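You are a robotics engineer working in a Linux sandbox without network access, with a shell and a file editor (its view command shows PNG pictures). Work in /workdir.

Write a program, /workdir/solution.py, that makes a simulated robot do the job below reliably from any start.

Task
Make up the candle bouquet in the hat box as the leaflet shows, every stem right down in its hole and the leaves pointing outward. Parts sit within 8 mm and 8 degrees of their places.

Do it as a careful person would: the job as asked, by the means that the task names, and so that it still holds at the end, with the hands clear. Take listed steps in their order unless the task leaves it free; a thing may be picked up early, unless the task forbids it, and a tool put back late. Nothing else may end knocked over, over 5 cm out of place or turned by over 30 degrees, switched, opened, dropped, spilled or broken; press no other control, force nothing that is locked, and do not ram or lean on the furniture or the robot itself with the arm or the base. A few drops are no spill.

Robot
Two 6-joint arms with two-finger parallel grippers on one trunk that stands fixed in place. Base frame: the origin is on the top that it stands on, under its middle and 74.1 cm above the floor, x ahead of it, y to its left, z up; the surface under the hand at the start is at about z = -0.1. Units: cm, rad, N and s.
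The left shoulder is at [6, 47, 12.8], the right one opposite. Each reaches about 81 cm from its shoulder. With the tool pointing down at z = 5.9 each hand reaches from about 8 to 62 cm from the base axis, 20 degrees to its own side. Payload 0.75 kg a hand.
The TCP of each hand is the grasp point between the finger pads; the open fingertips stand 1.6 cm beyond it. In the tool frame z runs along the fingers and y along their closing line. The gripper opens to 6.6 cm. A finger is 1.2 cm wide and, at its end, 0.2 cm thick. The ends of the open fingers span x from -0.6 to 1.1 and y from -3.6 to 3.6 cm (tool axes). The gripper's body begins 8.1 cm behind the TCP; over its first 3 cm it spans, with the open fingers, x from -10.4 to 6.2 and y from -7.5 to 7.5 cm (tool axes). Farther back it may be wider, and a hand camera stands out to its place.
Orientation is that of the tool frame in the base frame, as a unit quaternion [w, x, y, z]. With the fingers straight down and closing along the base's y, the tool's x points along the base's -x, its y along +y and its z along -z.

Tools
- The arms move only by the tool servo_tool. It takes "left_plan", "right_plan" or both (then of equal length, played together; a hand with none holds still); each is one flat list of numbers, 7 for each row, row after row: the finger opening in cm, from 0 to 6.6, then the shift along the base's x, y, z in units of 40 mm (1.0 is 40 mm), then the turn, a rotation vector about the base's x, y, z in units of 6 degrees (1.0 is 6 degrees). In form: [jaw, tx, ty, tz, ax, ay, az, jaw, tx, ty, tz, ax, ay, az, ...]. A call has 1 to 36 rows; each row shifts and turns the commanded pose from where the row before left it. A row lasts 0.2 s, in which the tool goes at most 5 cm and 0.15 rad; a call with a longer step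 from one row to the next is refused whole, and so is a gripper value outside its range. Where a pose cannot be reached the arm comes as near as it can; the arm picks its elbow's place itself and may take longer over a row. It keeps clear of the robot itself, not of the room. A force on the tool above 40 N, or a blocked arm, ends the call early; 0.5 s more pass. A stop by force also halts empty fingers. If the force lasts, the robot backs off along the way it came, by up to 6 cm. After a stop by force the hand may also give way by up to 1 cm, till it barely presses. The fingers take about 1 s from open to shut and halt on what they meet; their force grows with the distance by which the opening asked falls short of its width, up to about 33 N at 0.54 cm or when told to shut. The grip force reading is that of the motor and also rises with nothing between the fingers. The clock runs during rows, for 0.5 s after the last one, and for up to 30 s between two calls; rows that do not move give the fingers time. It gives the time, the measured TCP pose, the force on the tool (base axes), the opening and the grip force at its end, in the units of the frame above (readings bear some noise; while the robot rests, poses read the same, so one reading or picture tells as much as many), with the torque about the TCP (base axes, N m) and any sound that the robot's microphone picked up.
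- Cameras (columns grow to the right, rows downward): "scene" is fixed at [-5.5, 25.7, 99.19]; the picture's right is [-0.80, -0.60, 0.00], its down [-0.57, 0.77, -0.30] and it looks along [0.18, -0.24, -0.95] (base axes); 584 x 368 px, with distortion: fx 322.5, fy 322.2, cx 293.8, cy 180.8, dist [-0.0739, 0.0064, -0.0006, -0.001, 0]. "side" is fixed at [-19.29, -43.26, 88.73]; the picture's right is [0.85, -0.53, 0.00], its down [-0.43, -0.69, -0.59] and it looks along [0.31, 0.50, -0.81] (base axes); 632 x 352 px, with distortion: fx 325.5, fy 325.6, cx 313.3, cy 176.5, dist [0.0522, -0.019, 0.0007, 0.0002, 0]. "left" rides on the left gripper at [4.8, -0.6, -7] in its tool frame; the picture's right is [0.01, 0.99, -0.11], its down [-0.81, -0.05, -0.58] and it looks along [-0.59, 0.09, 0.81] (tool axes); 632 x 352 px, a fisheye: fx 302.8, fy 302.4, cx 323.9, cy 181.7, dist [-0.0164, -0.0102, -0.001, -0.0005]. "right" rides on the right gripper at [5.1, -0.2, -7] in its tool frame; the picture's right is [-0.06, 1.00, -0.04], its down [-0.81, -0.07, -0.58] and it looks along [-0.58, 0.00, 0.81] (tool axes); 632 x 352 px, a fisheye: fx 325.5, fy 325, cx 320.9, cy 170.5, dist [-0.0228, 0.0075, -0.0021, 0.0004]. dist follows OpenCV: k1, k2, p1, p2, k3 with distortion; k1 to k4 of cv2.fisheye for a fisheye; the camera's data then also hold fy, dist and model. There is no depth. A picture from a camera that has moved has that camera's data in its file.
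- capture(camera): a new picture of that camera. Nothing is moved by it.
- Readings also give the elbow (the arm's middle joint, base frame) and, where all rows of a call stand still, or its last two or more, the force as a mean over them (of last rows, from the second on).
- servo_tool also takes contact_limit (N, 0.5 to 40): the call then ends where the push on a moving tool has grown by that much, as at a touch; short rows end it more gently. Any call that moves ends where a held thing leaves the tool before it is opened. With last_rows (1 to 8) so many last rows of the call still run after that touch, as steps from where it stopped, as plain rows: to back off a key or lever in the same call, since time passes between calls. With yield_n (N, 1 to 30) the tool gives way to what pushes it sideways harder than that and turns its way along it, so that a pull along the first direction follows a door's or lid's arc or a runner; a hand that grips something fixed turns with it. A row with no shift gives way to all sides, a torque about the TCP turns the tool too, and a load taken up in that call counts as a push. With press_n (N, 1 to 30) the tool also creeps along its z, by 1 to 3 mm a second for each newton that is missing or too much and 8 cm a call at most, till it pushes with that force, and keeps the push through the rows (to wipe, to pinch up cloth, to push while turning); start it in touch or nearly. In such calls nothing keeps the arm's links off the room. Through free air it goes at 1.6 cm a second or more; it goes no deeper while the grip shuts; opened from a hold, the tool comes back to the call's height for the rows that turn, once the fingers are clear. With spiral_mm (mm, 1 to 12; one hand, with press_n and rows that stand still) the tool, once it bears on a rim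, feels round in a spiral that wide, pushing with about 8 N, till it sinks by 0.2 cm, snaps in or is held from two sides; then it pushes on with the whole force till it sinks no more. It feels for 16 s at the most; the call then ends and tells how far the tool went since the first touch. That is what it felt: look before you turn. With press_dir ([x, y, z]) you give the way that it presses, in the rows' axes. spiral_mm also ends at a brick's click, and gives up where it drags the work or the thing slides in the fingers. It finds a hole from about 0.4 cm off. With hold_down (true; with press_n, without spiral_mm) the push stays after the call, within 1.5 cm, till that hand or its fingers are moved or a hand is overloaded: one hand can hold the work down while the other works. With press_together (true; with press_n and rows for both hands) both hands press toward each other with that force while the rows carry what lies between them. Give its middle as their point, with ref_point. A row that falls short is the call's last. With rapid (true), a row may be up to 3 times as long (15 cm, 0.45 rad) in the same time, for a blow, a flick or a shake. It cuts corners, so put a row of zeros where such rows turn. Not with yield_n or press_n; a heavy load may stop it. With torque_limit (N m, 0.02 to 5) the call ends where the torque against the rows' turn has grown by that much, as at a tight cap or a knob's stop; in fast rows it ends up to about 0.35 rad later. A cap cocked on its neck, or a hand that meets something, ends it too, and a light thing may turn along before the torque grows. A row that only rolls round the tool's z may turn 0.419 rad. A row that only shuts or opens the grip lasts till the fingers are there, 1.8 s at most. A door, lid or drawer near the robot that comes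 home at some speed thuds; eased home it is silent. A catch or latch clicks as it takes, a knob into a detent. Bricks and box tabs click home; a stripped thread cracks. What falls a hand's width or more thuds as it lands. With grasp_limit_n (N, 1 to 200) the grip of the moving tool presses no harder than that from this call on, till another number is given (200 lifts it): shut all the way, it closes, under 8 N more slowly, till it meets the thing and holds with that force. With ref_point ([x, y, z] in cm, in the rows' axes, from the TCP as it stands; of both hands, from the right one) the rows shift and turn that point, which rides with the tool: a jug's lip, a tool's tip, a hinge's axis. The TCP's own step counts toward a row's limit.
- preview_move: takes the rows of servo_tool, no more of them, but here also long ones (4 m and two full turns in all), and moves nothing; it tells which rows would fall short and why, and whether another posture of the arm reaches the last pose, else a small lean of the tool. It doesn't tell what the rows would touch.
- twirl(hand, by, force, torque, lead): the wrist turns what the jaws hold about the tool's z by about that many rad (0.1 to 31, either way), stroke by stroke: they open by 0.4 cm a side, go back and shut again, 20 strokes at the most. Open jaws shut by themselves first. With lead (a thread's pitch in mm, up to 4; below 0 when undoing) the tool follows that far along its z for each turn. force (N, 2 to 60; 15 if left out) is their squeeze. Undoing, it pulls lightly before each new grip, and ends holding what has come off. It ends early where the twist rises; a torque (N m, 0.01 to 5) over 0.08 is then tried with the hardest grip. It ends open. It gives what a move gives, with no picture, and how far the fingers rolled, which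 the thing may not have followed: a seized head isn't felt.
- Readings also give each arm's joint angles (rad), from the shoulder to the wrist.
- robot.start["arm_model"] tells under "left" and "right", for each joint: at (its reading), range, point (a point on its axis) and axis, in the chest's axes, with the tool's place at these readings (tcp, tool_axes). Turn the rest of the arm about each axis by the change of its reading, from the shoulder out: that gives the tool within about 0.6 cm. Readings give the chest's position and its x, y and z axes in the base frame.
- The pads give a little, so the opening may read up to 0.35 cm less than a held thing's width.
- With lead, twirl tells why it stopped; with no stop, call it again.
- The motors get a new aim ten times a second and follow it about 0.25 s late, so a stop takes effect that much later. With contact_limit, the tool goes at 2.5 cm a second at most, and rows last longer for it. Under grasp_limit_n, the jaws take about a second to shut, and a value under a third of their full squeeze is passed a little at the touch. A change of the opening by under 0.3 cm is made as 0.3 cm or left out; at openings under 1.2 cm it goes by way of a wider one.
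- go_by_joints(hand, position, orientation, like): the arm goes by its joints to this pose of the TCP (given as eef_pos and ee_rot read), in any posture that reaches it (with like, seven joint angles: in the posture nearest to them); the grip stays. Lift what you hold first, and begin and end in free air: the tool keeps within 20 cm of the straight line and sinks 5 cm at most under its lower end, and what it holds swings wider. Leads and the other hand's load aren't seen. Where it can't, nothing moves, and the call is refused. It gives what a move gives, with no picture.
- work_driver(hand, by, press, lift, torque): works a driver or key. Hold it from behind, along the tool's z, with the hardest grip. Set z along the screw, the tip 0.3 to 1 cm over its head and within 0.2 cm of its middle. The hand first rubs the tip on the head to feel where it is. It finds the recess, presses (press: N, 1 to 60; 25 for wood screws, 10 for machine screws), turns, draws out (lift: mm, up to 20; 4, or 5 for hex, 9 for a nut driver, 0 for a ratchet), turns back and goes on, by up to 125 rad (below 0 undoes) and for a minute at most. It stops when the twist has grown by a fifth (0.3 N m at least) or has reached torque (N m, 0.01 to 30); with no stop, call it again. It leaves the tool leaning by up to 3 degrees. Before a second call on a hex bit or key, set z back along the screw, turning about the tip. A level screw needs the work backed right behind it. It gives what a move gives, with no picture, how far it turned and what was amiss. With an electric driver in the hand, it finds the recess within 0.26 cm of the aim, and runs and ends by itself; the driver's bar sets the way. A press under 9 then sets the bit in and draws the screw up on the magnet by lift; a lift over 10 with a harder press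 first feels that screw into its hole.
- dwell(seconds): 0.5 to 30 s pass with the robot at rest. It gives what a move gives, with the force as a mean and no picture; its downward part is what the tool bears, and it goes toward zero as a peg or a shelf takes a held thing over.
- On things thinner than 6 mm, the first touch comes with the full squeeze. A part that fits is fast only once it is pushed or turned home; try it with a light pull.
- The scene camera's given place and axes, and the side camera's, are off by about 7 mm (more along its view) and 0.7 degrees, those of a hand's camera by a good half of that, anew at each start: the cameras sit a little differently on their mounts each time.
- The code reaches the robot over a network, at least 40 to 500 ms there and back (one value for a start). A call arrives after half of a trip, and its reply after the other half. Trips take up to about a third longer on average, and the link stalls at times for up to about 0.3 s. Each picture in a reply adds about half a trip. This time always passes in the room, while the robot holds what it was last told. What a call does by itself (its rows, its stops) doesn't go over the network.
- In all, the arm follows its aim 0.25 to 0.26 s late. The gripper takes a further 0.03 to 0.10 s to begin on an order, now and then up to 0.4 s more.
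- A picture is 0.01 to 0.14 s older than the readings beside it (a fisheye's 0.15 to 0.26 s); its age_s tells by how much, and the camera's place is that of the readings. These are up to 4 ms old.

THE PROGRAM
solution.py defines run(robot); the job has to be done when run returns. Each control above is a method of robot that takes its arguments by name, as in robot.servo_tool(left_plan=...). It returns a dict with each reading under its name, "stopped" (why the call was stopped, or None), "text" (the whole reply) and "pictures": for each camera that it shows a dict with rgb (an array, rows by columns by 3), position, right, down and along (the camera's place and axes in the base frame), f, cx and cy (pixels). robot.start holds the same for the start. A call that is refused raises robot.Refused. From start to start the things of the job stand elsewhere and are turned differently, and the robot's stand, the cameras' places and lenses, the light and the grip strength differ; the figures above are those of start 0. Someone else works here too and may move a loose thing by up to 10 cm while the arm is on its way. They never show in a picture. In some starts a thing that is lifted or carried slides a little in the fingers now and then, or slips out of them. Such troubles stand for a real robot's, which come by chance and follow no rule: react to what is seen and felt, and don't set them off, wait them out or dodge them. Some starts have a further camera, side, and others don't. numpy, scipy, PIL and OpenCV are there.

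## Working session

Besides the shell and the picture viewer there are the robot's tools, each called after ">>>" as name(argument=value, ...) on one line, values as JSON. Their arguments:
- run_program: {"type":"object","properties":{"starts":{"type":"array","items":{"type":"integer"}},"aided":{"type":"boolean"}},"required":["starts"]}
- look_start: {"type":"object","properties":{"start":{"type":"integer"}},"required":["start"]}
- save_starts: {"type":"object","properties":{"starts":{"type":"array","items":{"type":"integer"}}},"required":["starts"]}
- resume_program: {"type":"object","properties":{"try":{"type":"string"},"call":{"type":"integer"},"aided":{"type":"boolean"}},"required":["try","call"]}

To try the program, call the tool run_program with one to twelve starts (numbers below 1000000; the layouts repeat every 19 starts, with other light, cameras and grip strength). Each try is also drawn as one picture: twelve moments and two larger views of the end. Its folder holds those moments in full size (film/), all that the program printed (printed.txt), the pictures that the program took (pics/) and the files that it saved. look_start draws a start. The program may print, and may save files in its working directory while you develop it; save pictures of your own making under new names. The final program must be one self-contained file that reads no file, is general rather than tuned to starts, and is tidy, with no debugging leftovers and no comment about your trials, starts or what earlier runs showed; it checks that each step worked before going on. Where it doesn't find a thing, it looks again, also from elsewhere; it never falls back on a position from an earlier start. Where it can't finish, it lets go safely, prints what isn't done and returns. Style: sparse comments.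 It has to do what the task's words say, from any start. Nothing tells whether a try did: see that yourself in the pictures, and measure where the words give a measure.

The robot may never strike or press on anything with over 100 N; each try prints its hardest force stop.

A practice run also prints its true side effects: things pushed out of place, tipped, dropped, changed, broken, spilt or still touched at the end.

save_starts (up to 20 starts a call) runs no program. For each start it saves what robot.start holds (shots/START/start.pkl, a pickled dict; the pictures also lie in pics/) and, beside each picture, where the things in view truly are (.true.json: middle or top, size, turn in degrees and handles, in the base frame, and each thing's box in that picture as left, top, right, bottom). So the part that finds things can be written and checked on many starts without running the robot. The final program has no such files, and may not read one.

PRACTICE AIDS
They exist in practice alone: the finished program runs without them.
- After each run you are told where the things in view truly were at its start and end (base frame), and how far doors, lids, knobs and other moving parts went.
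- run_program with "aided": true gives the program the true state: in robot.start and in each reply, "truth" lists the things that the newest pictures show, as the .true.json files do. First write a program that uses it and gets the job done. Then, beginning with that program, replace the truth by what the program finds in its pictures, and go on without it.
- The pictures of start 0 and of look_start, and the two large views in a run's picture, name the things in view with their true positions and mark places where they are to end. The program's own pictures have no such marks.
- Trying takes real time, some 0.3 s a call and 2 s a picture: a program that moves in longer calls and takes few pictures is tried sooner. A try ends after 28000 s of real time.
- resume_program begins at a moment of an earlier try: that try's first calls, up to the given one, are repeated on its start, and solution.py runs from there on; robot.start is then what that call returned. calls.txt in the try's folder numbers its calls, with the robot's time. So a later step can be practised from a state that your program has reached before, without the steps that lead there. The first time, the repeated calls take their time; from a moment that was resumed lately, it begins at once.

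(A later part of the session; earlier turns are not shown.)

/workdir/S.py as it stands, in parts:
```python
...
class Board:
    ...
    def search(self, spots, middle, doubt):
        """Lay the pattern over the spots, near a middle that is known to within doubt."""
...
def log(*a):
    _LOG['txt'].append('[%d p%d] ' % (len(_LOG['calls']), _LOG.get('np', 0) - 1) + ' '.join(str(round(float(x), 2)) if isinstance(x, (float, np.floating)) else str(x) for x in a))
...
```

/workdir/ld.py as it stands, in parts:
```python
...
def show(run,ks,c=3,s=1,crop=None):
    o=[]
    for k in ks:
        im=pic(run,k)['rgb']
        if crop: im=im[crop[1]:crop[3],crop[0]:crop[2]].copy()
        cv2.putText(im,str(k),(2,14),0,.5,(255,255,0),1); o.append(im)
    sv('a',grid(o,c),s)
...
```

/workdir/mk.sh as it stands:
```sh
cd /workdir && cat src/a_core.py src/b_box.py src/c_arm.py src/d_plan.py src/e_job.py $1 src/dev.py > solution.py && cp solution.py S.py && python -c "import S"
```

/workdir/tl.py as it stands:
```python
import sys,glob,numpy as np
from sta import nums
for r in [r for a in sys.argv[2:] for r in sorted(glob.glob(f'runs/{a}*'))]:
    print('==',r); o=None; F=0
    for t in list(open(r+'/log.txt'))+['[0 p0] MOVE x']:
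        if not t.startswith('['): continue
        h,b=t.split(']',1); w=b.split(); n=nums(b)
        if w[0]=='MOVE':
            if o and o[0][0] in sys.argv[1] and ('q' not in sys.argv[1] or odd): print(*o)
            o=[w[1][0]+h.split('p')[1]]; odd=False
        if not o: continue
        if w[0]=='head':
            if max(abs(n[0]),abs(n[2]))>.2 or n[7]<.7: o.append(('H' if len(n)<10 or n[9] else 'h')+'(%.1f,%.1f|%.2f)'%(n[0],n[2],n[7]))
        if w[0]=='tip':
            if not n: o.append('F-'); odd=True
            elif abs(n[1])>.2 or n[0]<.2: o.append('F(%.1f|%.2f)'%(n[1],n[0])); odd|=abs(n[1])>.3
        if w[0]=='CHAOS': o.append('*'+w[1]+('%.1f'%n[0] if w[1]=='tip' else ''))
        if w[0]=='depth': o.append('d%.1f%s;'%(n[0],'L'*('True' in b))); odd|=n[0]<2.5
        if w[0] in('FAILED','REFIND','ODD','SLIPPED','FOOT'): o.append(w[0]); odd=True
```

>>> run_program(starts=[23,31], aided=true)

```text
start 23: the program ran to its end; ended at 1178 s after 793 calls; force stops 0; side effects: none; picture: runs/028_start23/film.png
truly, at the start (base frame, cm): hat box middle [19.5, -5.0, 2.7], turned -86.0 degrees; wax leaf middle [7.2, 26.9, 4.3], turned 172.0 degrees; wax leaf middle [6.0, 19.0, 4.3], turned 171.0 degrees; wax leaf middle [14.1, 25.9, 4.3], turned 172.0 degrees; wax leaf middle [-0.2, -24.2, 4.3], turned 175.0 degrees; wax leaf middle [-0.9, -32.2, 4.3], turned 175.0 degrees; stem rosebud middle [14.9, 17.6, 5.3], turned 82.0 degrees; stem rosebud middle [23.1, 24.4, 5.3], turned 135.0 degrees; stem rosebud middle [8.9, -25.1, 5.3], turned -119.0 degrees; stem rosebud middle [8.1, -33.0, 5.3], turned -116.0 degrees; stem rosebud middle [15.9, -25.6, 5.3], turned -34.0 degrees; stem rose middle [21.8, 16.5, 6.4], turned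 81.0 degrees; stem rose middle [30.1, 23.6, 6.4], turned 135.0 degrees; stem rose middle [28.9, 15.5, 6.4], turned -172.0 degrees; stem rose middle [15.0, -33.5, 6.4], turned -90.0 degrees; stem rose middle [22.0, -34.4, 6.4], turned -44.0 degrees
truly, at the end (base frame, cm): hat box middle [19.1, -4.9, 2.7], turned -86.0 degrees; wax leaf middle [23.0, -14.6, 6.5], turned -70.0 degrees; wax leaf middle [10.3, 0.6, 6.6], turned 147.0 degrees; wax leaf middle [21.9, 9.3, 0.6], turned -23.0 degrees; wax leaf middle [11.1, -11.5, 6.6], turned -141.0 degrees; wax leaf middle [29.5, -4.0, 6.6], turned 8.0 degrees; stem rosebud middle [25.3, 0.4, 7.5], turned 26.0 degrees; stem rosebud middle [16.2, 2.5, 7.5], turned 127.0 degrees; stem rosebud middle [11.2, -5.4, 7.5], turned -132.0 degrees; stem rosebud middle [17.1, -12.7, 7.5], turned 30.0 degrees; stem rosebud middle [26.1, -9.3, 7.5], turned -31.0 degrees; stem rose middle [14.7, -2.3, 8.6], turned 120.0 degrees; stem rose middle [24.5, -4.5, 8.6], turned 46.0 degrees; stem rose middle [20.6, 0.2, 8.6], turned 136.0 degrees; stem rose middle [21.0, -9.9, 8.6], turned 118.0 degrees; stem rose middle [15.0, -8.3, 8.6], turned 168.0 degrees
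A leaf has fallen out of the fingers.
Not done: the bouquet lacks leaf.

start 31: the program ran to its end; ended at 1213 s after 763 calls; force stops 0; side effects: none; picture: runs/028_start31/film.png
truly, at the start (base frame, cm): hat box middle [17.1, 4.5, 2.6], turned -82.0 degrees; wax leaf middle [-4.4, 29.2, 4.3], turned -175.0 degrees; wax leaf middle [-3.7, 21.2, 4.3], turned -175.0 degrees; wax leaf middle [2.6, 29.8, 4.3], turned -175.0 degrees; wax leaf middle [-1.5, -22.4, 4.3], turned -177.0 degrees; wax leaf middle [-1.2, -30.4, 4.3], turned -178.0 degrees; stem rosebud middle [5.5, 22.1, 5.2], turned 83.0 degrees; stem rosebud middle [11.7, 30.7, 5.2], turned 148.0 degrees; stem rosebud middle [7.5, -22.0, 5.2], turned -146.0 degrees; stem rosebud middle [7.7, -30.1, 5.2], turned -135.0 degrees; stem rosebud middle [14.7, -21.9, 5.2], turned -28.0 degrees; stem rose middle [12.5, 22.7, 6.3], turned 113.0 degrees; stem rose middle [18.7, 31.4, 6.3], turned 148.0 degrees; stem rose middle [19.3, 23.4, 6.3], turned -159.0 degrees; stem rose middle [14.7, -29.9, 6.3], turned -109.0 degrees; stem rose middle [21.8, -29.9, 6.3], turned -54.0 degrees
truly, at the end (base frame, cm): hat box middle [17.1, 4.5, 2.6], turned -82.0 degrees; wax leaf middle [27.4, 5.9, 6.5], turned 7.0 degrees; wax leaf middle [7.9, 9.3, 6.5], turned 154.0 degrees; wax leaf middle [18.9, 14.7, 6.5], turned 81.0 degrees; wax leaf middle [9.5, -2.6, 6.5], turned -139.0 degrees; wax leaf middle [21.6, -4.9, 6.5], turned -64.0 degrees; stem rosebud middle [22.9, 10.0, 7.4], turned 44.0 degrees; stem rosebud middle [13.5, 11.9, 7.4], turned 7.0 degrees; stem rosebud middle [15.7, -3.5, 7.4], turned -143.0 degrees; stem rosebud middle [24.1, 0.7, 7.4], turned 137.0 degrees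; stem rosebud middle [8.9, 3.4, 7.4], turned -110.0 degrees; stem rose middle [17.9, 9.5, 8.5], turned 64.0 degrees; stem rose middle [22.3, 5.3, 8.5], turned 179.0 degrees; stem rose middle [12.4, 7.0, 8.5], turned -133.0 degrees; stem rose middle [19.5, -0.1, 8.5], turned 101.0 degrees; stem rose middle [13.2, 1.0, 8.5], turned 24.0 degrees
Every stem is in its hole.
```

```bash
cd /workdir && n=$(grep -n "SLIPPED" runs/028_start23/log.txt | head -3 | cut -d: -f1); echo $n; grep -h "MOVE\|CHAOS\|pull\|RETRY\|ODD\|SLIPPED" runs/028_start23/log.txt | sed -E 's/^\[([0-9]+) p([0-9]+)\] +/p\2 /; s/MOVE (.)[a-z]* ?(rose)? (left|right) slot (.) hole ([0-9]+).*/M\1\3\4>\5/; s/CHAOS //; s/RETRY //; s/pull \[ *[-0-9.]+ +[-0-9.]+ +([-0-9.]+) *\]/F\1/' | cut -c1-70 | tr '\n' ' ' | cut -c1-1200
```

```text
145 157 254
p29 Mlright1>9 p32 jam -8.06 p32 F-9.9 p32 F-3.9 p37 Mlright0>10 p43 a leaf isn't in its slot p43 Mlright0>6 p46 F-3.5 p51 Mlleft3>7 p54 jam -8.56 p54 F-11.2 p54 F-2.2 p57 a leaf doesn't go into its hole p60 a leaf doesn't go into its hole p62 ODD {'heard': 'thud', 'stopped in row 5 (left hand)': 'the held th p62 SLIPPED p70 Mlleft1>8 p73 slip in slot p73 SLIPPED p76 a leaf keeps slipping out of the fingers p76 Mlleft0>8 p79 jam 8.7 p79 F-10.2 p79 F-4. p86 Mlleft1>10 p92 a leaf isn't in its slot p92 Mlleft1>10 p93 a leaf keeps turning in its slot p93 Mlleft1>10 p96 F-4.1 p102 Mwright7>0 p105 slip in slot p105 SLIPPED p108 a white rose keeps slipping out of the fingers p108 Mwright7>0 p111 F-3.8 p115 Mrright6>5 p118 slip in slot p118 SLIPPED p121 a red rose keeps slipping out of the fingers p121 Mrright6>4 p124 F-4.9 p128 Mrright4>5 p131 jam -8.47 p131 ODD {'right hand out of reach, approached as far as the arm can': p131 F-4.8 p136 Mrleft6>2 p139 jam -4.49 p139 F-4.7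 p143 Mrleft7>3 p146 slip in slot p146 SLIPPED p149 a red rose keeps slipping out of the fingers p149 Mrleft4>3 p152 jam -4.5 p152 F-4.2 p156 Mrleft7>1 p159 F-4.4 p162 a red rose doesn't go into its hole p168 Mbleft2>12
```

```bash
cd /workdir && grep -E " p(5[4-9]|6[0-2])\] " runs/028_start23/log.txt | grep -v "settle\|rim" | cut -c1-120; python - <<'E'
from ld import *
show('028_start23',[54,56,57,59,60,62],6,0.9,(170,0,440,330))
E
```

```text
[145 p54] CHAOS jam -8.56
[147 p54]    pull [  1.1  -0.9 -11.2]
[148 p54]    in 0.6 [ 0.14 -0.28 -0.11] [0.  0.1 2.5]
[149 p54]    in 0.6 [ 0.02 -0.15 -0.32] [ 0.2  3.4 12.4]
[150 p54]    pull [ 0.9  0.7 -2.2]
[154 p55]    track 6 [ 8  3 12  2  7 11] [ 0.07 -0.12] 0.16
[157 p56]    head [0.2  0.01 0.63] [-0.07 -0.05  0.72 -0.01] 0.72 0.54 0
[157 p56]    track 4 [12  2  7 11] [-0.02  0.07] 0.08
[157 p56]    tip 0.4 [-1.27 -0.35  0.23] [291.07 109.82]
[160 p56]    in 0.6 [-0.    0.12 -0.29] [ 0.7 -0.9  2.8]
[161 p56]    in 1.2 [ 0.11 -0.14 -1.05] [ 1.4 -4.2  9.5]
[162 p57]    head [ 0.   -0.    0.02] [-0.01  0.03  0.02 -0.  ] 0.93 0.9 1
[162 p57]    depth 1.07 False
[163 p57] RETRY a leaf doesn't go into its hole
[166 p58]    track 6 [ 8  3 12  2  7 11] [ 0.24 -0.11] 0.3
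[169 p59]    head [ 0.   -0.    0.03] [ 0.03 -0.02  0.03  0.1 ] 0.94 0.87 1
[169 p59]    track 5 [ 8 12  2  7 11] [-0.27  0.15] 0.32
[169 p59]    tip 0.44 [ 0.2   0.01 -0.03] [291.83 105.47]
[176 p59]    in 0.6 [ 0.04  0.   -0.16] [ 1.7 -3.1  7.9]
[177 p59]    in 1.2 [ 0.01 -0.18 -0.77] [-0.4  1.6  9.3]
[178 p60]    head [-0.01  0.   -0.07] [ 0.04  0.02 -0.07 -0.03] 0.94 0.9 1
[178 p60]    depth 0.7 False
[179 p60] RETRY a leaf doesn't go into its hole
[182 p61]    track 6 [ 8  3 12  2  7 11] [0.   0.01] 0.06
[185 p62]    head [ 0.02 -0.01  0.1 ] [-0.08 -0.02  0.12  0.01] 0.94 0.92 1
[185 p62]    track 4 [12  2  7 11] [-0.07  0.01] 0.1
[185 p62]    tip 0.49 [ 0.49 -0.09 -0.14] [290.81  95.09]
[194 p62] ODD {'heard': 'thud', 'stopped in row 5 (left hand)': 'the held thing left the tool; the commanded pose is now
[194 p62] SLIPPED
```

View /workdir/v/a.png

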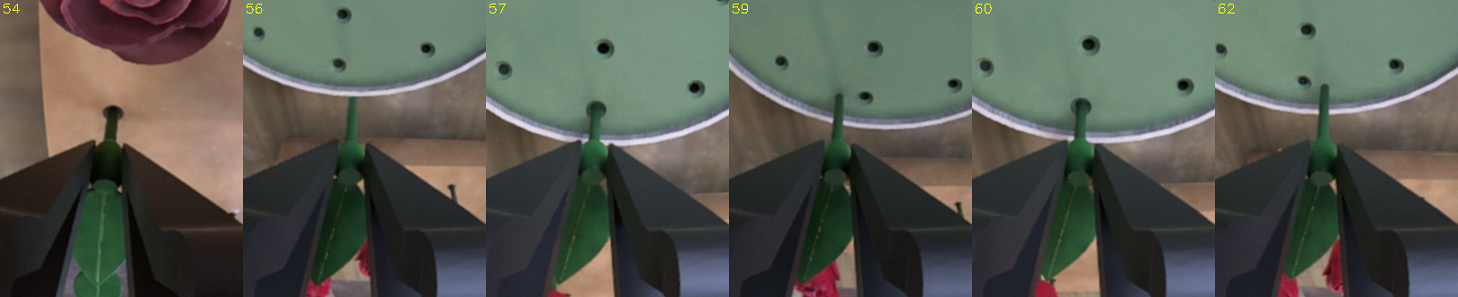

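```bash
cd /workdir && sh mk.sh && cp -r src old/src_029
```

```text
(no output)
```

>>> run_program(starts=[3992,3993,3994,3998,4002,4003,4005,4007,4012,4009,4015,4019])

```text
start 3992: the program ran to its end; ended at 970 s after 587 calls; force stops 0; side effects: none; picture: runs/029_start3992/film.png
truly, at the start (base frame, cm): hat box middle [20.5, 3.2, 3.0], turned -60.0 degrees; wax leaf middle [1.2, 26.4, 4.7], turned -177.0 degrees; wax leaf middle [1.7, 18.4, 4.7], turned -177.0 degrees; wax leaf middle [8.2, 26.8, 4.7], turned -177.0 degrees; wax leaf middle [2.9, -22.7, 4.7], turned -171.0 degrees; wax leaf middle [4.1, -30.6, 4.7], turned -171.0 degrees; stem rosebud middle [10.9, 19.0, 5.6], turned 93.0 degrees; stem rosebud middle [17.3, 27.4, 5.6], turned -160.0 degrees; stem rosebud middle [11.8, -21.2, 5.6], turned -155.0 degrees; stem rosebud middle [13.0, -29.2, 5.6], turned -102.0 degrees; stem rosebud middle [18.8, -20.4, 5.6], turned -49.0 degrees; stem rose middle [17.9, 19.5, 6.7], turned 93.0 degrees; stem rose middle [24.3, 27.9, 6.7], turned 146.0 degrees; stem rose middle [24.6, 19.9, 6.7], turned -161.0 degrees; stem rose middle [19.9, -28.2, 6.7], turned -102.0 degrees; stem rose middle [27.0, -27.0, 6.7], turned -18.0 degrees
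truly, at the end (base frame, cm): hat box middle [20.5, 3.2, 3.0], turned -61.0 degrees; wax leaf middle [29.6, 8.2, 6.9], turned 29.0 degrees; wax leaf middle [16.1, -6.2, 6.9], turned -116.0 degrees; wax leaf middle [10.2, 4.3, 6.9], turned 175.0 degrees; wax leaf middle [28.1, -3.9, 6.9], turned -45.0 degrees; wax leaf middle [18.3, 13.4, 6.9], turned 105.0 degrees; stem rosebud middle [23.8, 10.6, 7.8], turned 51.0 degrees; stem rosebud middle [14.6, 8.6, 7.8], turned -70.0 degrees; stem rosebud middle [28.5, 2.2, 7.8], turned -66.0 degrees; stem rosebud middle [22.1, -4.7, 7.8], turned 64.0 degrees; stem rosebud middle [13.3, -0.8, 7.8], turned -86.0 degrees; stem rose middle [15.5, 3.7, 8.9], turned 128.0 degrees; stem rose middle [19.4, 8.4, 8.9], turned 110.0 degrees; stem rose middle [25.2, 5.7, 8.9], turned 105.0 degrees; stem rose middle [18.3, -1.7, 8.9], turned -32.0 degrees; stem rose middle [24.2, -0.3, 8.9], turned 81.0 degrees
Every stem is in its hole.

start 3993: the program ran to its end; ended at 854 s after 554 calls; force stops 0; side effects: none; picture: runs/029_start3993/film.png
truly, at the start (base frame, cm): hat box middle [18.5, -6.0, 3.1], turned -89.0 degrees; wax leaf middle [-2.7, 27.0, 4.7], turned -169.0 degrees; wax leaf middle [-1.2, 19.1, 4.7], turned -169.0 degrees; wax leaf middle [4.1, 28.3, 4.7], turned -169.0 degrees; wax leaf middle [-0.5, -23.3, 4.7], turned 179.0 degrees; wax leaf middle [-0.6, -31.3, 4.7], turned 179.0 degrees; stem rosebud middle [7.6, 20.9, 5.7], turned 101.0 degrees; stem rosebud middle [13.1, 30.1, 5.7], turned 154.0 degrees; stem rosebud middle [8.6, -23.6, 5.7], turned 159.0 degrees; stem rosebud middle [8.6, -31.4, 5.7], turned -112.0 degrees; stem rosebud middle [15.6, -23.7, 5.7], turned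 -53.0 degrees; stem rose middle [14.7, 22.3, 6.8], turned 89.0 degrees; stem rose middle [20.0, 31.5, 6.8], turned 174.0 degrees; stem rose middle [21.3, 23.6, 6.8], turned -170.0 degrees; stem rose middle [15.4, -31.6, 6.8], turned -112.0 degrees; stem rose middle [22.4, -31.8, 6.8], turned -59.0 degrees
truly, at the end (base frame, cm): hat box middle [18.5, -5.9, 3.1], turned -89.0 degrees; wax leaf middle [21.5, 4.0, 6.9], turned 74.0 degrees; wax leaf middle [10.0, 0.0, 6.9], turned 145.0 degrees; wax leaf middle [28.9, -5.8, 6.9], turned 1.0 degrees; wax leaf middle [10.1, -12.1, 6.9], turned -145.0 degrees; wax leaf middle [21.8, -15.8, 6.9], turned -72.0 degrees; stem rosebud middle [15.8, 1.7, 7.9], turned 123.0 degrees; stem rosebud middle [25.1, -1.1, 7.9], turned -133.0 degrees; stem rosebud middle [25.1, -10.6, 7.9], turned -85.0 degrees; stem rosebud middle [16.0, -13.8, 7.9], turned 81.0 degrees; stem rosebud middle [10.2, -6.1, 7.9], turned -133.0 degrees; stem rose middle [14.1, -2.9, 9.0], turned 133.0 degrees; stem rose middle [23.8, -5.8, 9.0], turned -150.0 degrees; stem rose middle [20.0, -0.8, 9.0], turned 118.0 degrees; stem rose middle [20.0, -10.7, 9.0], turned 150.0 degrees; stem rose middle [14.1, -9.1, 9.0], turned -172.0 degrees
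Every stem is in its hole.

start 3994: the program ran to its end; ended at 938 s after 581 calls; force stops 0; side effects: none; picture: runs/029_start3994/film.png
truly, at the start (base frame, cm): hat box middle [19.5, -5.0, 2.7], turned -86.0 degrees; wax leaf middle [7.2, 26.9, 4.3], turned 172.0 degrees; wax leaf middle [6.0, 19.0, 4.3], turned 171.0 degrees; wax leaf middle [14.1, 25.9, 4.3], turned 172.0 degrees; wax leaf middle [-0.2, -24.2, 4.3], turned 175.0 degrees; wax leaf middle [-0.9, -32.2, 4.3], turned 175.0 degrees; stem rosebud middle [14.9, 17.6, 5.3], turned 82.0 degrees; stem rosebud middle [23.1, 24.4, 5.3], turned 135.0 degrees; stem rosebud middle [8.9, -25.1, 5.3], turned -119.0 degrees; stem rosebud middle [8.1, -33.0, 5.3], turned -116.0 degrees; stem rosebud middle [15.9, -25.6, 5.3], turned -34.0 degrees; stem rose middle [21.8, 16.5, 6.4], turned 81.0 degrees; stem rose middle [30.1, 23.6, 6.4], turned 135.0 degrees; stem rose middle [28.9, 15.5, 6.4], turned -172.0 degrees; stem rose middle [15.0, -33.5, 6.4], turned -90.0 degrees; stem rose middle [22.0, -34.4, 6.4], turned -44.0 degrees
truly, at the end (base frame, cm): hat box middle [19.5, -5.0, 2.7], turned -86.0 degrees; wax leaf middle [10.7, 0.5, 6.6], turned 148.0 degrees; wax leaf middle [22.0, 5.1, 6.5], turned 77.0 degrees; wax leaf middle [29.8, -4.3, 6.6], turned 5.0 degrees; wax leaf middle [11.5, -11.6, 6.6], turned -141.0 degrees; wax leaf middle [23.3, -14.7, 6.6], turned -69.0 degrees; stem rosebud middle [25.6, 0.1, 7.5], turned 11.0 degrees; stem rosebud middle [16.5, 2.4, 7.5], turned 121.0 degrees; stem rosebud middle [11.3, -5.6, 7.5], turned -109.0 degrees; stem rosebud middle [17.5, -13.0, 7.5], turned 26.0 degrees; stem rosebud middle [26.4, -9.4, 7.5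], turned -17.0 degrees; stem rose middle [24.7, -4.6, 8.6], turned 4.0 degrees; stem rose middle [20.7, 0.2, 8.6], turned 66.0 degrees; stem rose middle [15.2, -2.4, 8.6], turned -152.0 degrees; stem rose middle [15.4, -8.4, 8.6], turned 45.0 degrees; stem rose middle [21.4, -9.7, 8.6], turned -116.0 degrees
Every stem is in its hole.

start 3998: the program ran to its end; ended at 958 s after 555 calls; force stops 0; side effects: none; picture: runs/029_start3998/film.png
truly, at the start (base frame, cm): hat box middle [20.0, -1.5, 3.1], turned -115.0 degrees; wax leaf middle [2.0, 27.9, 4.7], turned -178.0 degrees; wax leaf middle [2.3, 19.9, 4.7], turned -178.0 degrees; wax leaf middle [9.0, 28.2, 4.7], turned -178.0 degrees; wax leaf middle [-0.1, -21.8, 4.7], turned 169.0 degrees; wax leaf middle [-1.6, -29.6, 4.7], turned 169.0 degrees; stem rosebud middle [11.5, 20.3, 5.7], turned 105.0 degrees; stem rosebud middle [18.1, 28.5, 5.7], turned 106.0 degrees; stem rosebud middle [8.8, -23.6, 5.7], turned 151.0 degrees; stem rosebud middle [7.4, -31.3, 5.7], turned -83.0 degrees; stem rosebud middle [15.6, -24.9, 5.7], turned -60.0 degrees; stem rose middle [18.5, 20.7, 6.8], turned 92.0 degrees; stem rose middle [25.1, 29.0, 6.8], turned 145.0 degrees; stem rose middle [25.3, 20.9, 6.8], turned -162.0 degrees; stem rose middle [14.0, -32.6, 6.8], turned -108.0 degrees; stem rose middle [21.0, -34.0, 6.8], turned -69.0 degrees
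truly, at the end (base frame, cm): hat box middle [20.0, -1.4, 3.1], turned -115.0 degrees; wax leaf middle [18.7, -11.7, 6.9], turned -97.0 degrees; wax leaf middle [9.8, -3.4, 6.9], turned -169.0 degrees; wax leaf middle [27.0, 6.3, 6.9], turned 49.0 degrees; wax leaf middle [15.0, 7.7, 6.9], turned 117.0 degrees; wax leaf middle [29.5, -5.6, 6.9], turned -23.0 degrees; stem rosebud middle [21.0, 6.8, 7.9], turned 81.0 degrees; stem rosebud middle [28.0, 0.3, 7.9], turned -94.0 degrees; stem rosebud middle [12.5, 2.1, 7.9], turned -11.0 degrees; stem rosebud middle [14.5, -7.4, 7.9], turned 34.0 degrees; stem rosebud middle [24.0, -8.6, 7.9], turned -49.0 degrees; stem rose middle [17.5, 3.0, 9.0], turned 75.0 degrees; stem rose middle [14.9, -2.4, 9.0], turned -160.0 degrees; stem rose middle [23.6, 2.5, 9.0], turned 123.0 degrees; stem rose middle [19.3, -6.4, 9.0], turned 123.0 degrees; stem rose middle [24.6, -3.6, 9.0], turned -113.0 degrees
Every stem is in its hole.

start 4002: the program ran to its end; ended at 907 s after 545 calls; force stops 0; side effects: none; picture: runs/029_start4002/film.png
truly, at the start (base frame, cm): hat box middle [17.1, 4.5, 2.6], turned -82.0 degrees; wax leaf middle [-4.4, 29.2, 4.3], turned -175.0 degrees; wax leaf middle [-3.7, 21.2, 4.3], turned -175.0 degrees; wax leaf middle [2.6, 29.8, 4.3], turned -175.0 degrees; wax leaf middle [-1.5, -22.4, 4.3], turned -177.0 degrees; wax leaf middle [-1.2, -30.4, 4.3], turned -178.0 degrees; stem rosebud middle [5.5, 22.1, 5.2], turned 83.0 degrees; stem rosebud middle [11.7, 30.7, 5.2], turned 148.0 degrees; stem rosebud middle [7.5, -22.0, 5.2], turned -146.0 degrees; stem rosebud middle [7.7, -30.1, 5.2], turned -135.0 degrees; stem rosebud middle [14.7, -21.9, 5.2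], turned -28.0 degrees; stem rose middle [12.5, 22.7, 6.3], turned 113.0 degrees; stem rose middle [18.7, 31.4, 6.3], turned 148.0 degrees; stem rose middle [19.3, 23.4, 6.3], turned -159.0 degrees; stem rose middle [14.7, -29.9, 6.3], turned -109.0 degrees; stem rose middle [21.8, -29.9, 6.3], turned -54.0 degrees
truly, at the end (base frame, cm): hat box middle [17.0, 4.5, 2.6], turned -82.0 degrees; wax leaf middle [21.4, -4.9, 6.5], turned -67.0 degrees; wax leaf middle [7.9, 9.4, 6.5], turned 153.0 degrees; wax leaf middle [19.0, 14.7, 6.5], turned 76.0 degrees; wax leaf middle [9.4, -2.6, 6.5], turned -139.0 degrees; wax leaf middle [27.3, 5.9, 6.5], turned 9.0 degrees; stem rosebud middle [23.0, 10.2, 7.4], turned 48.0 degrees; stem rosebud middle [13.5, 11.7, 7.4], turned 6.0 degrees; stem rosebud middle [15.6, -3.4, 7.4], turned -159.0 degrees; stem rosebud middle [24.0, 0.6, 7.4], turned 137.0 degrees; stem rosebud middle [9.0, 3.5, 7.4], turned -97.0 degrees; stem rose middle [17.9, 9.5, 8.5], turned 53.0 degrees; stem rose middle [12.5, 6.9, 8.5], turned -36.0 degrees; stem rose middle [22.3, 5.1, 8.5], turned 83.0 degrees; stem rose middle [13.1, 0.9, 8.5], turned 24.0 degrees; stem rose middle [19.3, -0.2, 8.5], turned 75.0 degrees
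Every stem is in its hole.

start 4003: the program ran to its end; ended at 868 s after 582 calls; force stops 0; side effects: none; picture: runs/029_start4003/film.png
truly, at the start (base frame, cm): hat box middle [18.0, -0.4, 2.9], turned -83.0 degrees; wax leaf middle [1.9, 27.7, 4.6], turned -177.0 degrees; wax leaf middle [2.4, 19.7, 4.6], turned -177.0 degrees; wax leaf middle [8.9, 28.1, 4.6], turned -177.0 degrees; wax leaf middle [4.2, -20.5, 4.6], turned 177.0 degrees; wax leaf middle [3.8, -28.5, 4.6], turned 177.0 degrees; stem rosebud middle [11.6, 20.3, 5.5], turned 93.0 degrees; stem rosebud middle [17.9, 28.5, 5.5], turned 179.0 degrees; stem rosebud middle [13.3, -20.8, 5.5], turned 167.0 degrees; stem rosebud middle [12.8, -29.0, 5.5], turned -114.0 degrees; stem rosebud middle [20.2, -21.4, 5.5], turned -57.0 degrees; stem rose middle [18.6, 20.7, 6.6], turned 93.0 degrees; stem rose middle [25.0, 28.8, 6.6], turned 175.0 degrees; stem rose middle [25.3, 21.1, 6.6], turned -161.0 degrees; stem rose middle [19.8, -29.3, 6.6], turned -114.0 degrees; stem rose middle [26.8, -29.8, 6.6], turned -53.0 degrees
truly, at the end (base frame, cm): hat box middle [18.0, -0.4, 2.9], turned -83.0 degrees; wax leaf middle [22.4, -9.7, 6.8], turned -63.0 degrees; wax leaf middle [28.3, 0.8, 6.8], turned 4.0 degrees; wax leaf middle [10.4, -7.5, 6.8], turned -137.0 degrees; wax leaf middle [8.8, 4.6, 6.8], turned 153.0 degrees; wax leaf middle [19.9, 9.9, 6.8], turned 78.0 degrees; stem rosebud middle [24.0, 5.2, 7.7], turned 28.0 degrees; stem rosebud middle [14.4, 6.9, 7.7], turned 82.0 degrees; stem rosebud middle [10.0, -1.3, 7.7], turned 103.0 degrees; stem rosebud middle [16.4, -8.4, 7.7], turned 31.0 degrees; stem rosebud middle [25.0, -4.2, 7.7], turned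 38.0 degrees; stem rose middle [13.4, 2.1, 8.8], turned 106.0 degrees; stem rose middle [19.0, 4.6, 8.8], turned 117.0 degrees; stem rose middle [23.3, 0.3, 8.8], turned 84.0 degrees; stem rose middle [20.1, -4.9, 8.8], turned -131.0 degrees; stem rose middle [14.0, -4.0, 8.8], turned -52.0 degrees
Every stem is in its hole.

start 4005: the program ran to its end; ended at 914 s after 575 calls; force stops 0; side effects: none; picture: runs/029_start4005/film.png
truly, at the start (base frame, cm): hat box middle [21.4, 3.4, 2.8], turned -80.0 degrees; wax leaf middle [-0.1, 28.9, 4.4], turned -165.0 degrees; wax leaf middle [1.9, 21.2, 4.4], turned -165.0 degrees; wax leaf middle [6.7, 30.7, 4.4], turned -165.0 degrees; wax leaf middle [3.4, -20.6, 4.4], turned -172.0 degrees; wax leaf middle [4.6, -28.5, 4.4], turned -172.0 degrees; stem rosebud middle [10.8, 23.6, 5.4], turned 105.0 degrees; stem rosebud middle [15.5, 33.1, 5.4], turned 158.0 degrees; stem rosebud middle [12.6, -19.4, 5.4], turned -114.0 degrees; stem rosebud middle [13.4, -27.2, 5.4], turned -125.0 degrees; stem rosebud middle [19.3, -18.4, 5.4], turned -50.0 degrees; stem rose middle [17.4, 25.3, 6.5], turned 75.0 degrees; stem rose middle [22.2, 34.9, 6.5], turned 158.0 degrees; stem rose middle [24.4, 26.9, 6.5], turned 174.0 degrees; stem rose middle [20.4, -26.2, 6.5], turned -103.0 degrees; stem rose middle [27.4, -25.4, 6.5], turned -50.0 degrees
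truly, at the end (base frame, cm): hat box middle [21.3, 3.3, 2.8], turned -80.0 degrees; wax leaf middle [22.7, 13.6, 6.6], turned 81.0 degrees; wax leaf middle [11.9, 7.9, 6.6], turned 153.0 degrees; wax leaf middle [31.5, 5.1, 6.6], turned 9.0 degrees; wax leaf middle [26.2, -5.8, 6.6], turned -61.0 degrees; wax leaf middle [14.0, -4.1, 6.6], turned -138.0 degrees; stem rosebud middle [26.9, 9.2, 7.6], turned 1.0 degrees; stem rosebud middle [17.5, 10.4, 7.6], turned -53.0 degrees; stem rosebud middle [13.2, 1.9, 7.6], turned 174.0 degrees; stem rosebud middle [20.1, -4.6, 7.6], turned 158.0 degrees; stem rosebud middle [28.6, -0.3, 7.6], turned 36.0 degrees; stem rose middle [21.9, 8.6, 8.7], turned 7.0 degrees; stem rose middle [16.8, 5.6, 8.7], turned -34.0 degrees; stem rose middle [26.2, 4.2, 8.7], turned 50.0 degrees; stem rose middle [17.6, -0.6, 8.7], turned -110.0 degrees; stem rose middle [23.8, -1.4, 8.7], turned 31.0 degrees
Every stem is in its hole.

start 4007: the program ran to its end; ended at 917 s after 589 calls; force stops 0; side effects: none; picture: runs/029_start4007/film.png
truly, at the start (base frame, cm): hat box middle [18.0, -2.9, 3.0], turned -104.0 degrees; wax leaf middle [1.8, 29.2, 4.6], turned 171.0 degrees; wax leaf middle [0.6, 21.3, 4.6], turned 171.0 degrees; wax leaf middle [8.8, 28.1, 4.6], turned 171.0 degrees; wax leaf middle [0.1, -21.7, 4.6], turned 174.0 degrees; wax leaf middle [-0.7, -29.7, 4.6], turned 174.0 degrees; stem rosebud middle [9.4, 19.8, 5.6], turned 112.0 degrees; stem rosebud middle [17.8, 26.8, 5.6], turned 134.0 degrees; stem rosebud middle [9.1, -22.6, 5.6], turned -173.0 degrees; stem rosebud middle [8.5, -30.7, 5.6], turned -174.0 degrees; stem rosebud middle [16.1, -23.5, 5.6], turned -64.0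 degrees; stem rose middle [16.6, 18.9, 6.7], turned 62.0 degrees; stem rose middle [24.7, 25.7, 6.7], turned 134.0 degrees; stem rose middle [23.3, 17.8, 6.7], turned 164.0 degrees; stem rose middle [15.2, -31.4, 6.7], turned -106.0 degrees; stem rose middle [22.1, -32.2, 6.7], turned -64.0 degrees
truly, at the end (base frame, cm): hat box middle [17.9, -2.9, 3.0], turned -103.0 degrees; wax leaf middle [28.0, -5.3, 6.8], turned -14.0 degrees; wax leaf middle [23.2, 6.0, 6.8], turned 62.0 degrees; wax leaf middle [11.1, 4.9, 6.8], turned 132.0 degrees; wax leaf middle [8.3, -6.9, 6.8], turned -157.0 degrees; wax leaf middle [18.6, -13.3, 6.8], turned -89.0 degrees; stem rosebud middle [17.1, 5.1, 7.8], turned 111.0 degrees; stem rosebud middle [25.3, 0.3, 7.8], turned -22.0 degrees; stem rosebud middle [9.9, -1.1, 7.8], turned 135.0 degrees; stem rosebud middle [13.6, -9.9, 7.8], turned 11.0 degrees; stem rosebud middle [23.2, -9.2, 7.8], turned -4.0 degrees; stem rose middle [14.4, 1.2, 8.9], turned 67.0 degrees; stem rose middle [20.6, 1.7, 8.9], turned 68.0 degrees; stem rose middle [13.0, -4.9, 8.9], turned -120.0 degrees; stem rose middle [18.2, -8.1, 8.9], turned 80.0 degrees; stem rose middle [22.8, -4.1, 8.9], turned -57.0 degrees
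Every stem is in its hole.

start 4012: the program ran to its end; ended at 1036 s after 547 calls; force stops 0; side effects: none; picture: runs/029_start4012/film.png
truly, at the start (base frame, cm): hat box middle [18.5, -6.0, 3.1], turned -89.0 degrees; wax leaf middle [-2.7, 27.0, 4.7], turned -169.0 degrees; wax leaf middle [-1.2, 19.1, 4.7], turned -169.0 degrees; wax leaf middle [4.1, 28.3, 4.7], turned -169.0 degrees; wax leaf middle [-0.5, -23.3, 4.7], turned 179.0 degrees; wax leaf middle [-0.6, -31.3, 4.7], turned 179.0 degrees; stem rosebud middle [7.6, 20.9, 5.7], turned 101.0 degrees; stem rosebud middle [13.1, 30.1, 5.7], turned 154.0 degrees; stem rosebud middle [8.6, -23.6, 5.7], turned 159.0 degrees; stem rosebud middle [8.6, -31.5, 5.7], turned -112.0 degrees; stem rosebud middle [15.6, -23.7, 5.7], turned -53.0 degrees; stem rose middle [14.7, 22.3, 6.8], turned 89.0 degrees; stem rose middle [20.0, 31.5, 6.8], turned 174.0 degrees; stem rose middle [21.3, 23.6, 6.8], turned -170.0 degrees; stem rose middle [15.4, -31.6, 6.8], turned -112.0 degrees; stem rose middle [22.4, -31.8, 6.8], turned -59.0 degrees
truly, at the end (base frame, cm): hat box middle [18.5, -6.0, 3.1], turned -90.0 degrees; wax leaf middle [21.7, 3.9, 6.9], turned 70.0 degrees; wax leaf middle [10.0, 0.0, 6.9], turned 145.0 degrees; wax leaf middle [28.9, -5.9, 6.9], turned 2.0 degrees; wax leaf middle [10.1, -12.1, 6.9], turned -145.0 degrees; wax leaf middle [21.7, -15.9, 6.9], turned -72.0 degrees; stem rosebud middle [15.9, 1.8, 7.9], turned 124.0 degrees; stem rosebud middle [25.0, -1.1, 7.9], turned -131.0 degrees; stem rosebud middle [10.3, -6.0, 7.9], turned 132.0 degrees; stem rosebud middle [15.9, -13.8, 7.9], turned 83.0 degrees; stem rosebud middle [25.2, -10.8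, 7.9], turned 16.0 degrees; stem rose middle [14.1, -2.9, 9.0], turned 132.0 degrees; stem rose middle [23.8, -5.9, 9.0], turned -167.0 degrees; stem rose middle [20.1, -0.9, 9.0], turned 117.0 degrees; stem rose middle [20.0, -10.8, 9.0], turned 149.0 degrees; stem rose middle [14.3, -8.9, 9.0], turned -172.0 degrees
Every stem is in its hole.

start 4009: the program ran to its end; ended at 940 s after 583 calls; force stops 0; side effects: none; picture: runs/029_start4009/film.png
truly, at the start (base frame, cm): hat box middle [19.3, 0.1, 3.3], turned -95.0 degrees; wax leaf middle [2.5, 25.4, 5.0], turned -180.0 degrees; wax leaf middle [2.5, 17.4, 5.0], turned -180.0 degrees; wax leaf middle [9.5, 25.4, 5.0], turned -180.0 degrees; wax leaf middle [0.7, -21.7, 5.0], turned 175.0 degrees; wax leaf middle [0.0, -29.7, 5.0], turned 175.0 degrees; stem rosebud middle [11.6, 17.4, 5.9], turned 60.0 degrees; stem rosebud middle [18.6, 25.4, 6.0], turned 101.0 degrees; stem rosebud middle [9.7, -22.4, 6.0], turned -169.0 degrees; stem rosebud middle [8.9, -30.4, 5.9], turned -143.0 degrees; stem rosebud middle [16.7, -23.2, 6.0], turned -63.0 degrees; stem rose middle [23.9, -23.7, 7.0], turned 86.0 degrees; stem rose middle [25.6, 25.7, 7.1], turned 143.0 degrees; stem rose middle [25.5, 17.6, 7.1], turned -164.0 degrees; stem rose middle [15.8, -31.1, 7.0], turned -111.0 degrees; stem rose middle [22.9, -31.9, 7.0], turned -58.0 degrees
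truly, at the end (base frame, cm): hat box middle [19.3, 0.1, 3.3], turned -95.0 degrees; wax leaf middle [29.6, -1.0, 7.2], turned -7.0 degrees; wax leaf middle [10.4, -5.3, 7.2], turned -148.0 degrees; wax leaf middle [11.5, 6.9, 7.2], turned 139.0 degrees; wax leaf middle [21.5, -10.1, 7.2], turned -78.0 degrees; wax leaf middle [23.3, 9.7, 7.2], turned 69.0 degrees; stem rosebud middle [17.5, 7.9, 8.2], turned 59.0 degrees; stem rosebud middle [26.1, 4.2, 8.2], turned 14.0 degrees; stem rosebud middle [25.3, -5.2, 8.2], turned -146.0 degrees; stem rosebud middle [16.1, -7.2, 8.2], turned 50.0 degrees; stem rosebud middle [11.2, 0.7, 8.2], turned -140.0 degrees; stem rose middle [20.4, -4.8, 9.3], turned 134.0 degrees; stem rose middle [21.5, 4.8, 9.3], turned 75.0 degrees; stem rose middle [15.2, 3.5, 9.3], turned -145.0 degrees; stem rose middle [14.9, -2.5, 9.3], turned 14.0 degrees; stem rose middle [24.4, -0.5, 9.3], turned 163.0 degrees
Every stem is in its hole.

start 4015: the program ran to its end; ended at 888 s after 599 calls; force stops 0; side effects: none; picture: runs/029_start4015/film.png
truly, at the start (base frame, cm): hat box middle [19.7, -3.0, 2.5], turned -78.0 degrees; wax leaf middle [7.1, 29.5, 4.2], turned 174.0 degrees; wax leaf middle [6.3, 21.5, 4.2], turned 175.0 degrees; wax leaf middle [14.0, 28.8, 4.2], turned 175.0 degrees; wax leaf middle [1.5, -20.1, 4.2], turned 177.0 degrees; wax leaf middle [1.1, -28.1, 4.2], turned 177.0 degrees; stem rosebud middle [15.3, 20.7, 5.1], turned 85.0 degrees; stem rosebud middle [23.1, 27.8, 5.1], turned 138.0 degrees; stem rosebud middle [10.5, -20.5, 5.1], turned -167.0 degrees; stem rosebud middle [10.0, -28.5, 5.1], turned -108.0 degrees; stem rosebud middle [17.5, -21.0, 5.1], turned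 -74.0 degrees; stem rose middle [22.2, 19.9, 6.2], turned 85.0 degrees; stem rose middle [30.2, 27.4, 6.2], turned 138.0 degrees; stem rose middle [29.4, 19.2, 6.2], turned -169.0 degrees; stem rose middle [17.0, -28.9, 6.2], turned -114.0 degrees; stem rose middle [24.0, -29.4, 6.2], turned -61.0 degrees
truly, at the end (base frame, cm): hat box middle [19.6, -3.0, 2.5], turned -78.0 degrees; wax leaf middle [10.2, 1.3, 6.4], turned 154.0 degrees; wax leaf middle [29.8, -1.0, 6.4], turned 9.0 degrees; wax leaf middle [20.9, 7.3, 6.4], turned 82.0 degrees; wax leaf middle [12.6, -10.6, 6.4], turned -135.0 degrees; wax leaf middle [24.7, -12.1, 6.4], turned -64.0 degrees; stem rosebud middle [15.5, 4.1, 7.3], turned 90.0 degrees; stem rosebud middle [25.0, 3.0, 7.3], turned 59.0 degrees; stem rosebud middle [18.7, -11.0, 7.3], turned -171.0 degrees; stem rosebud middle [11.7, -4.5, 7.3], turned -18.0 degrees; stem rosebud middle [27.1, -6.4, 7.3], turned 11.0 degrees; stem rose middle [20.2, 2.1, 8.4], turned 38.0 degrees; stem rose middle [24.6, -2.1, 8.4], turned 5.0 degrees; stem rose middle [15.0, -1.0, 8.4], turned -143.0 degrees; stem rose middle [16.1, -6.7, 8.4], turned 11.0 degrees; stem rose middle [22.2, -7.7, 8.4], turned 16.0 degrees
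Every stem is in its hole.

start 4019: the program ran to its end; ended at 942 s after 568 calls; force stops 0; side effects: none; picture: runs/029_start4019/film.png
truly, at the start (base frame, cm): hat box middle [18.5, -4.5, 3.0], turned -80.0 degrees; wax leaf middle [1.6, 25.3, 4.6], turned -175.0 degrees; wax leaf middle [2.3, 17.3, 4.6], turned -175.0 degrees; wax leaf middle [8.6, 25.9, 4.6], turned -175.0 degrees; wax leaf middle [3.2, -24.1, 4.6], turned -175.0 degrees; wax leaf middle [3.9, -32.0, 4.6], turned -175.0 degrees; stem rosebud middle [11.5, 18.2, 5.6], turned 95.0 degrees; stem rosebud middle [17.7, 26.8, 5.6], turned 120.0 degrees; stem rosebud middle [12.2, -23.2, 5.6], turned -159.0 degrees; stem rosebud middle [12.8, -31.3, 5.6], turned -93.0 degrees; stem rosebud middle [19.3, -22.6, 5.6], turned -81.0 degrees; stem rose middle [18.4, 18.7, 6.7], turned 95.0 degrees; stem rose middle [24.7, 27.3, 6.7], turned 117.0 degrees; stem rose middle [25.2, 19.3, 6.7], turned -159.0 degrees; stem rose middle [19.8, -30.7, 6.7], turned -112.0 degrees; stem rose middle [26.8, -30.2, 6.7], turned -53.0 degrees
truly, at the end (base frame, cm): hat box middle [18.5, -4.6, 3.0], turned -81.0 degrees; wax leaf middle [28.7, -2.8, 6.9], turned 12.0 degrees; wax leaf middle [20.0, 5.7, 6.8], turned 84.0 degrees; wax leaf middle [9.2, 0.1, 6.8], turned 154.0 degrees; wax leaf middle [11.1, -11.9, 6.8], turned -137.0 degrees; wax leaf middle [23.2, -13.8, 6.8], turned -63.0 degrees; stem rosebud middle [14.8, 2.5, 7.8], turned 118.0 degrees; stem rosebud middle [24.1, 1.1, 7.8], turned -4.0 degrees; stem rosebud middle [25.6, -8.2, 7.8], turned -50.0 degrees; stem rosebud middle [17.2, -12.5, 7.8], turned 71.0 degrees; stem rosebud middle [10.6, -5.8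, 7.8], turned -136.0 degrees; stem rose middle [23.6, -3.7, 8.9], turned 24.0 degrees; stem rose middle [19.3, 0.4, 8.9], turned 59.0 degrees; stem rose middle [13.7, -2.1, 8.9], turned -143.0 degrees; stem rose middle [20.8, -9.0, 8.9], turned 75.0 degrees; stem rose middle [14.7, -8.3, 8.9], turned -38.0 degrees
Every stem is in its hole.
```

```bash
cd /workdir && python tl.py lwrbq 029 | cut -c1-160; python tm.py 029 | cut -c1-200; grep -h "RETRY\|ODD" runs/029*/log.txt | cut -c1-150; python - <<'E'
import re,glob,numpy as np
f=[float(re.search(r'([-\d.]+) *\]$',t.strip())[1]) for d in glob.glob('/workdir/runs/029*/log.txt') for t in open(d) if ' pull ' in t]; print(len(f),min(f),max(f))
n=[];
for d in glob.glob('/workdir/runs/029*/log.txt'):
    c=[]
    for t in open(d):
        if ' blade ' in t: c.append(t.split()[3])
        if ' stands ' in t and c: n.append(c); c=[]
print(np.bincount([len(c) for c in n]),[c for c in n if len(c)>3])
E
```

```text
== runs/029_start3992
b147 h(-0.0,-0.1|0.66) F(0.3|0.13) d3.5;
== runs/029_start3993
l38 h(-0.9,-1.8|0.61) F(0.8|0.53) d3.0;
l47 h(0.2,0.8|0.84) d2.0;
l64 h(0.3,1.1|0.72) F(0.5|0.37) d3.2L;
r107 H(-0.1,-0.5|0.86) F(-0.4|0.28) d3.4;
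== runs/029_start3994
l63 h(0.1,0.3|0.80) F(0.3|0.42) d3.4;
r108 h(-0.0,-0.1|0.69) F(0.0|0.09) d-0.1; F(-0.0|0.07) d3.4;
== runs/029_start3998
== runs/029_start4002
l45 d1.9;
== runs/029_start4003
l63 h(0.2,0.4|0.80) d0.0; F(0.2|0.91) d3.2;
== runs/029_start4005
== runs/029_start4007
l56 h(0.1,0.4|0.89) d1.9;
== runs/029_start4009
== runs/029_start4012
== runs/029_start4015
r101 H(-0.0,-0.3|0.65) d-0.3; F(0.3|0.33) d3.2;
== runs/029_start4019
blade fit      109 [0.61 0.61 0.64 0.79 0.86 0.86 0.87] 029_start3998p70 029_start4012p72
depth b        60 [3.06 3.1  3.22 3.36 3.46 3.52 3.53] 029_start3998p126 029_start3993p148
depth l        61 [0.03 1.12 2.04 3.3  3.48 3.64 3.79] 029_start4003p69 029_start4015p44
depth r        62 [-0.28 -0.18  3.21  3.3   3.42  3.55  3.67] 029_start4015p107 029_start4007p95
depth w        12 [2.71 2.73 2.8  3.2  3.41 3.46 3.47] 029_start3992p83 029_start4005p77
final          12 [0.49 0.5  0.55 0.6  0.6  0.6  0.6 ] 029_start4009p162 029_start4019p159
fit n          216 [ 8.  9.  9. 13. 16. 16. 16.] 029_start4019p4 029_start4019p18
fit worst      240 [0.11 0.13 0.19 0.35 0.64 0.71 0.83] 029_start4003p2 029_start4005p14
force          779 [ 0.81  1.39  1.82  3.23 11.95 13.6  16.51] 029_start4012p52 029_start3992p52
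rack distinct  24 [8. 8. 8. 8. 8. 8. 8.] 029_start3992p14 029_start4019p29
rack n         24 [21.   21.23 22.   25.   27.85 28.77 29.  ] 029_start4005p14 029_start4007p14
rack share     24 [0.92 0.93 0.95 1.   1.   1.   1.  ] 029_start3992p29 029_start4019p14
rim            195 [0.   0.   0.   0.14 0.22 0.3  0.32] 029_start3992p151 029_start4005p58
settle n       436 [1. 1. 1. 2. 6. 7. 7.] 029_start3992p107 029_start4015p99
settle xy      436 [0.   0.01 0.02 0.06 0.1  0.1  0.16] 029_start4019p45 029_start4015p125
stands b       60 [0.8  0.81 0.84 1.   1.   1.   1.  ] 029_start4005p148 029_start4019p149
stands l       60 [0.68 0.7  0.73 0.8  0.85 0.86 0.87] 029_start3993p56 029_start4012p74
stands r       60 [0.49 0.51 0.62 0.96 1.   1.   1.  ] 029_start4009p89 029_start3998p99
stands w       12 [0.6 0.6 0.6 0.6 0.6 0.6 0.6] 029_start3992p84 029_start4019p79
survey angle   60 [-4.5  -4.21 -3.52 -0.    3.    3.7   4.  ] 029_start4002p159 029_start3992p164
there b        60 [0.64 0.76 0.87 1.   1.   1.   1.  ] 029_start4005p135 029_start4019p136
there l        60 [0.66 0.67 0.68 0.73 0.78 0.79 0.79] 029_start3993p30 029_start4003p30
there r        60 [0.47 0.48 0.67 0.98 1.   1.   1.  ] 029_start4009p90 029_start4012p96
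there w        12 [0.6 0.6 0.6 0.6 0.6 0.6 0.6] 029_start3992p78 029_start4019p73
track share    768 [0.5  0.75 1.   1.   1.   1.   1.  ] 029_start4005p73 029_start4019p98
track shift    768 [0.   0.01 0.02 0.06 0.15 0.21 0.31] 029_start4003p122 029_start4005p93
track unnamed  778 [0. 0. 0. 0. 0. 1. 1.] 029_start3992p100 029_start4015p109
width b        60 [2.09 2.11 2.13 2.17 2.21 2.22 2.23] 029_start4012p118 029_start3992p128
width l        60 [0.94 0.94 0.96 0.97 0.98 0.99 0.99] 029_start3992p69 029_start4002p31
width r        60 [3.68 3.69 3.71 3.78 3.84 3.86 3.87] 029_start3992p114 029_start4019p81
width w        12 [3.66 3.66 3.68 3.77 3.85 3.86 3.86] 029_start4005p73 029_start4007p77
[402 p114] RETRY a red rose doesn't go into its hole
[215 p69] RETRY a leaf doesn't go into its hole
[376 p107] RETRY a red rose doesn't go into its hole
192 -5.2 -2.5
[ 0 27 19 12  2] [['3.0', '-8.0', '5.0', '-0.0'], ['-12.5', '9.0', '7.0', '-2.0']]
```

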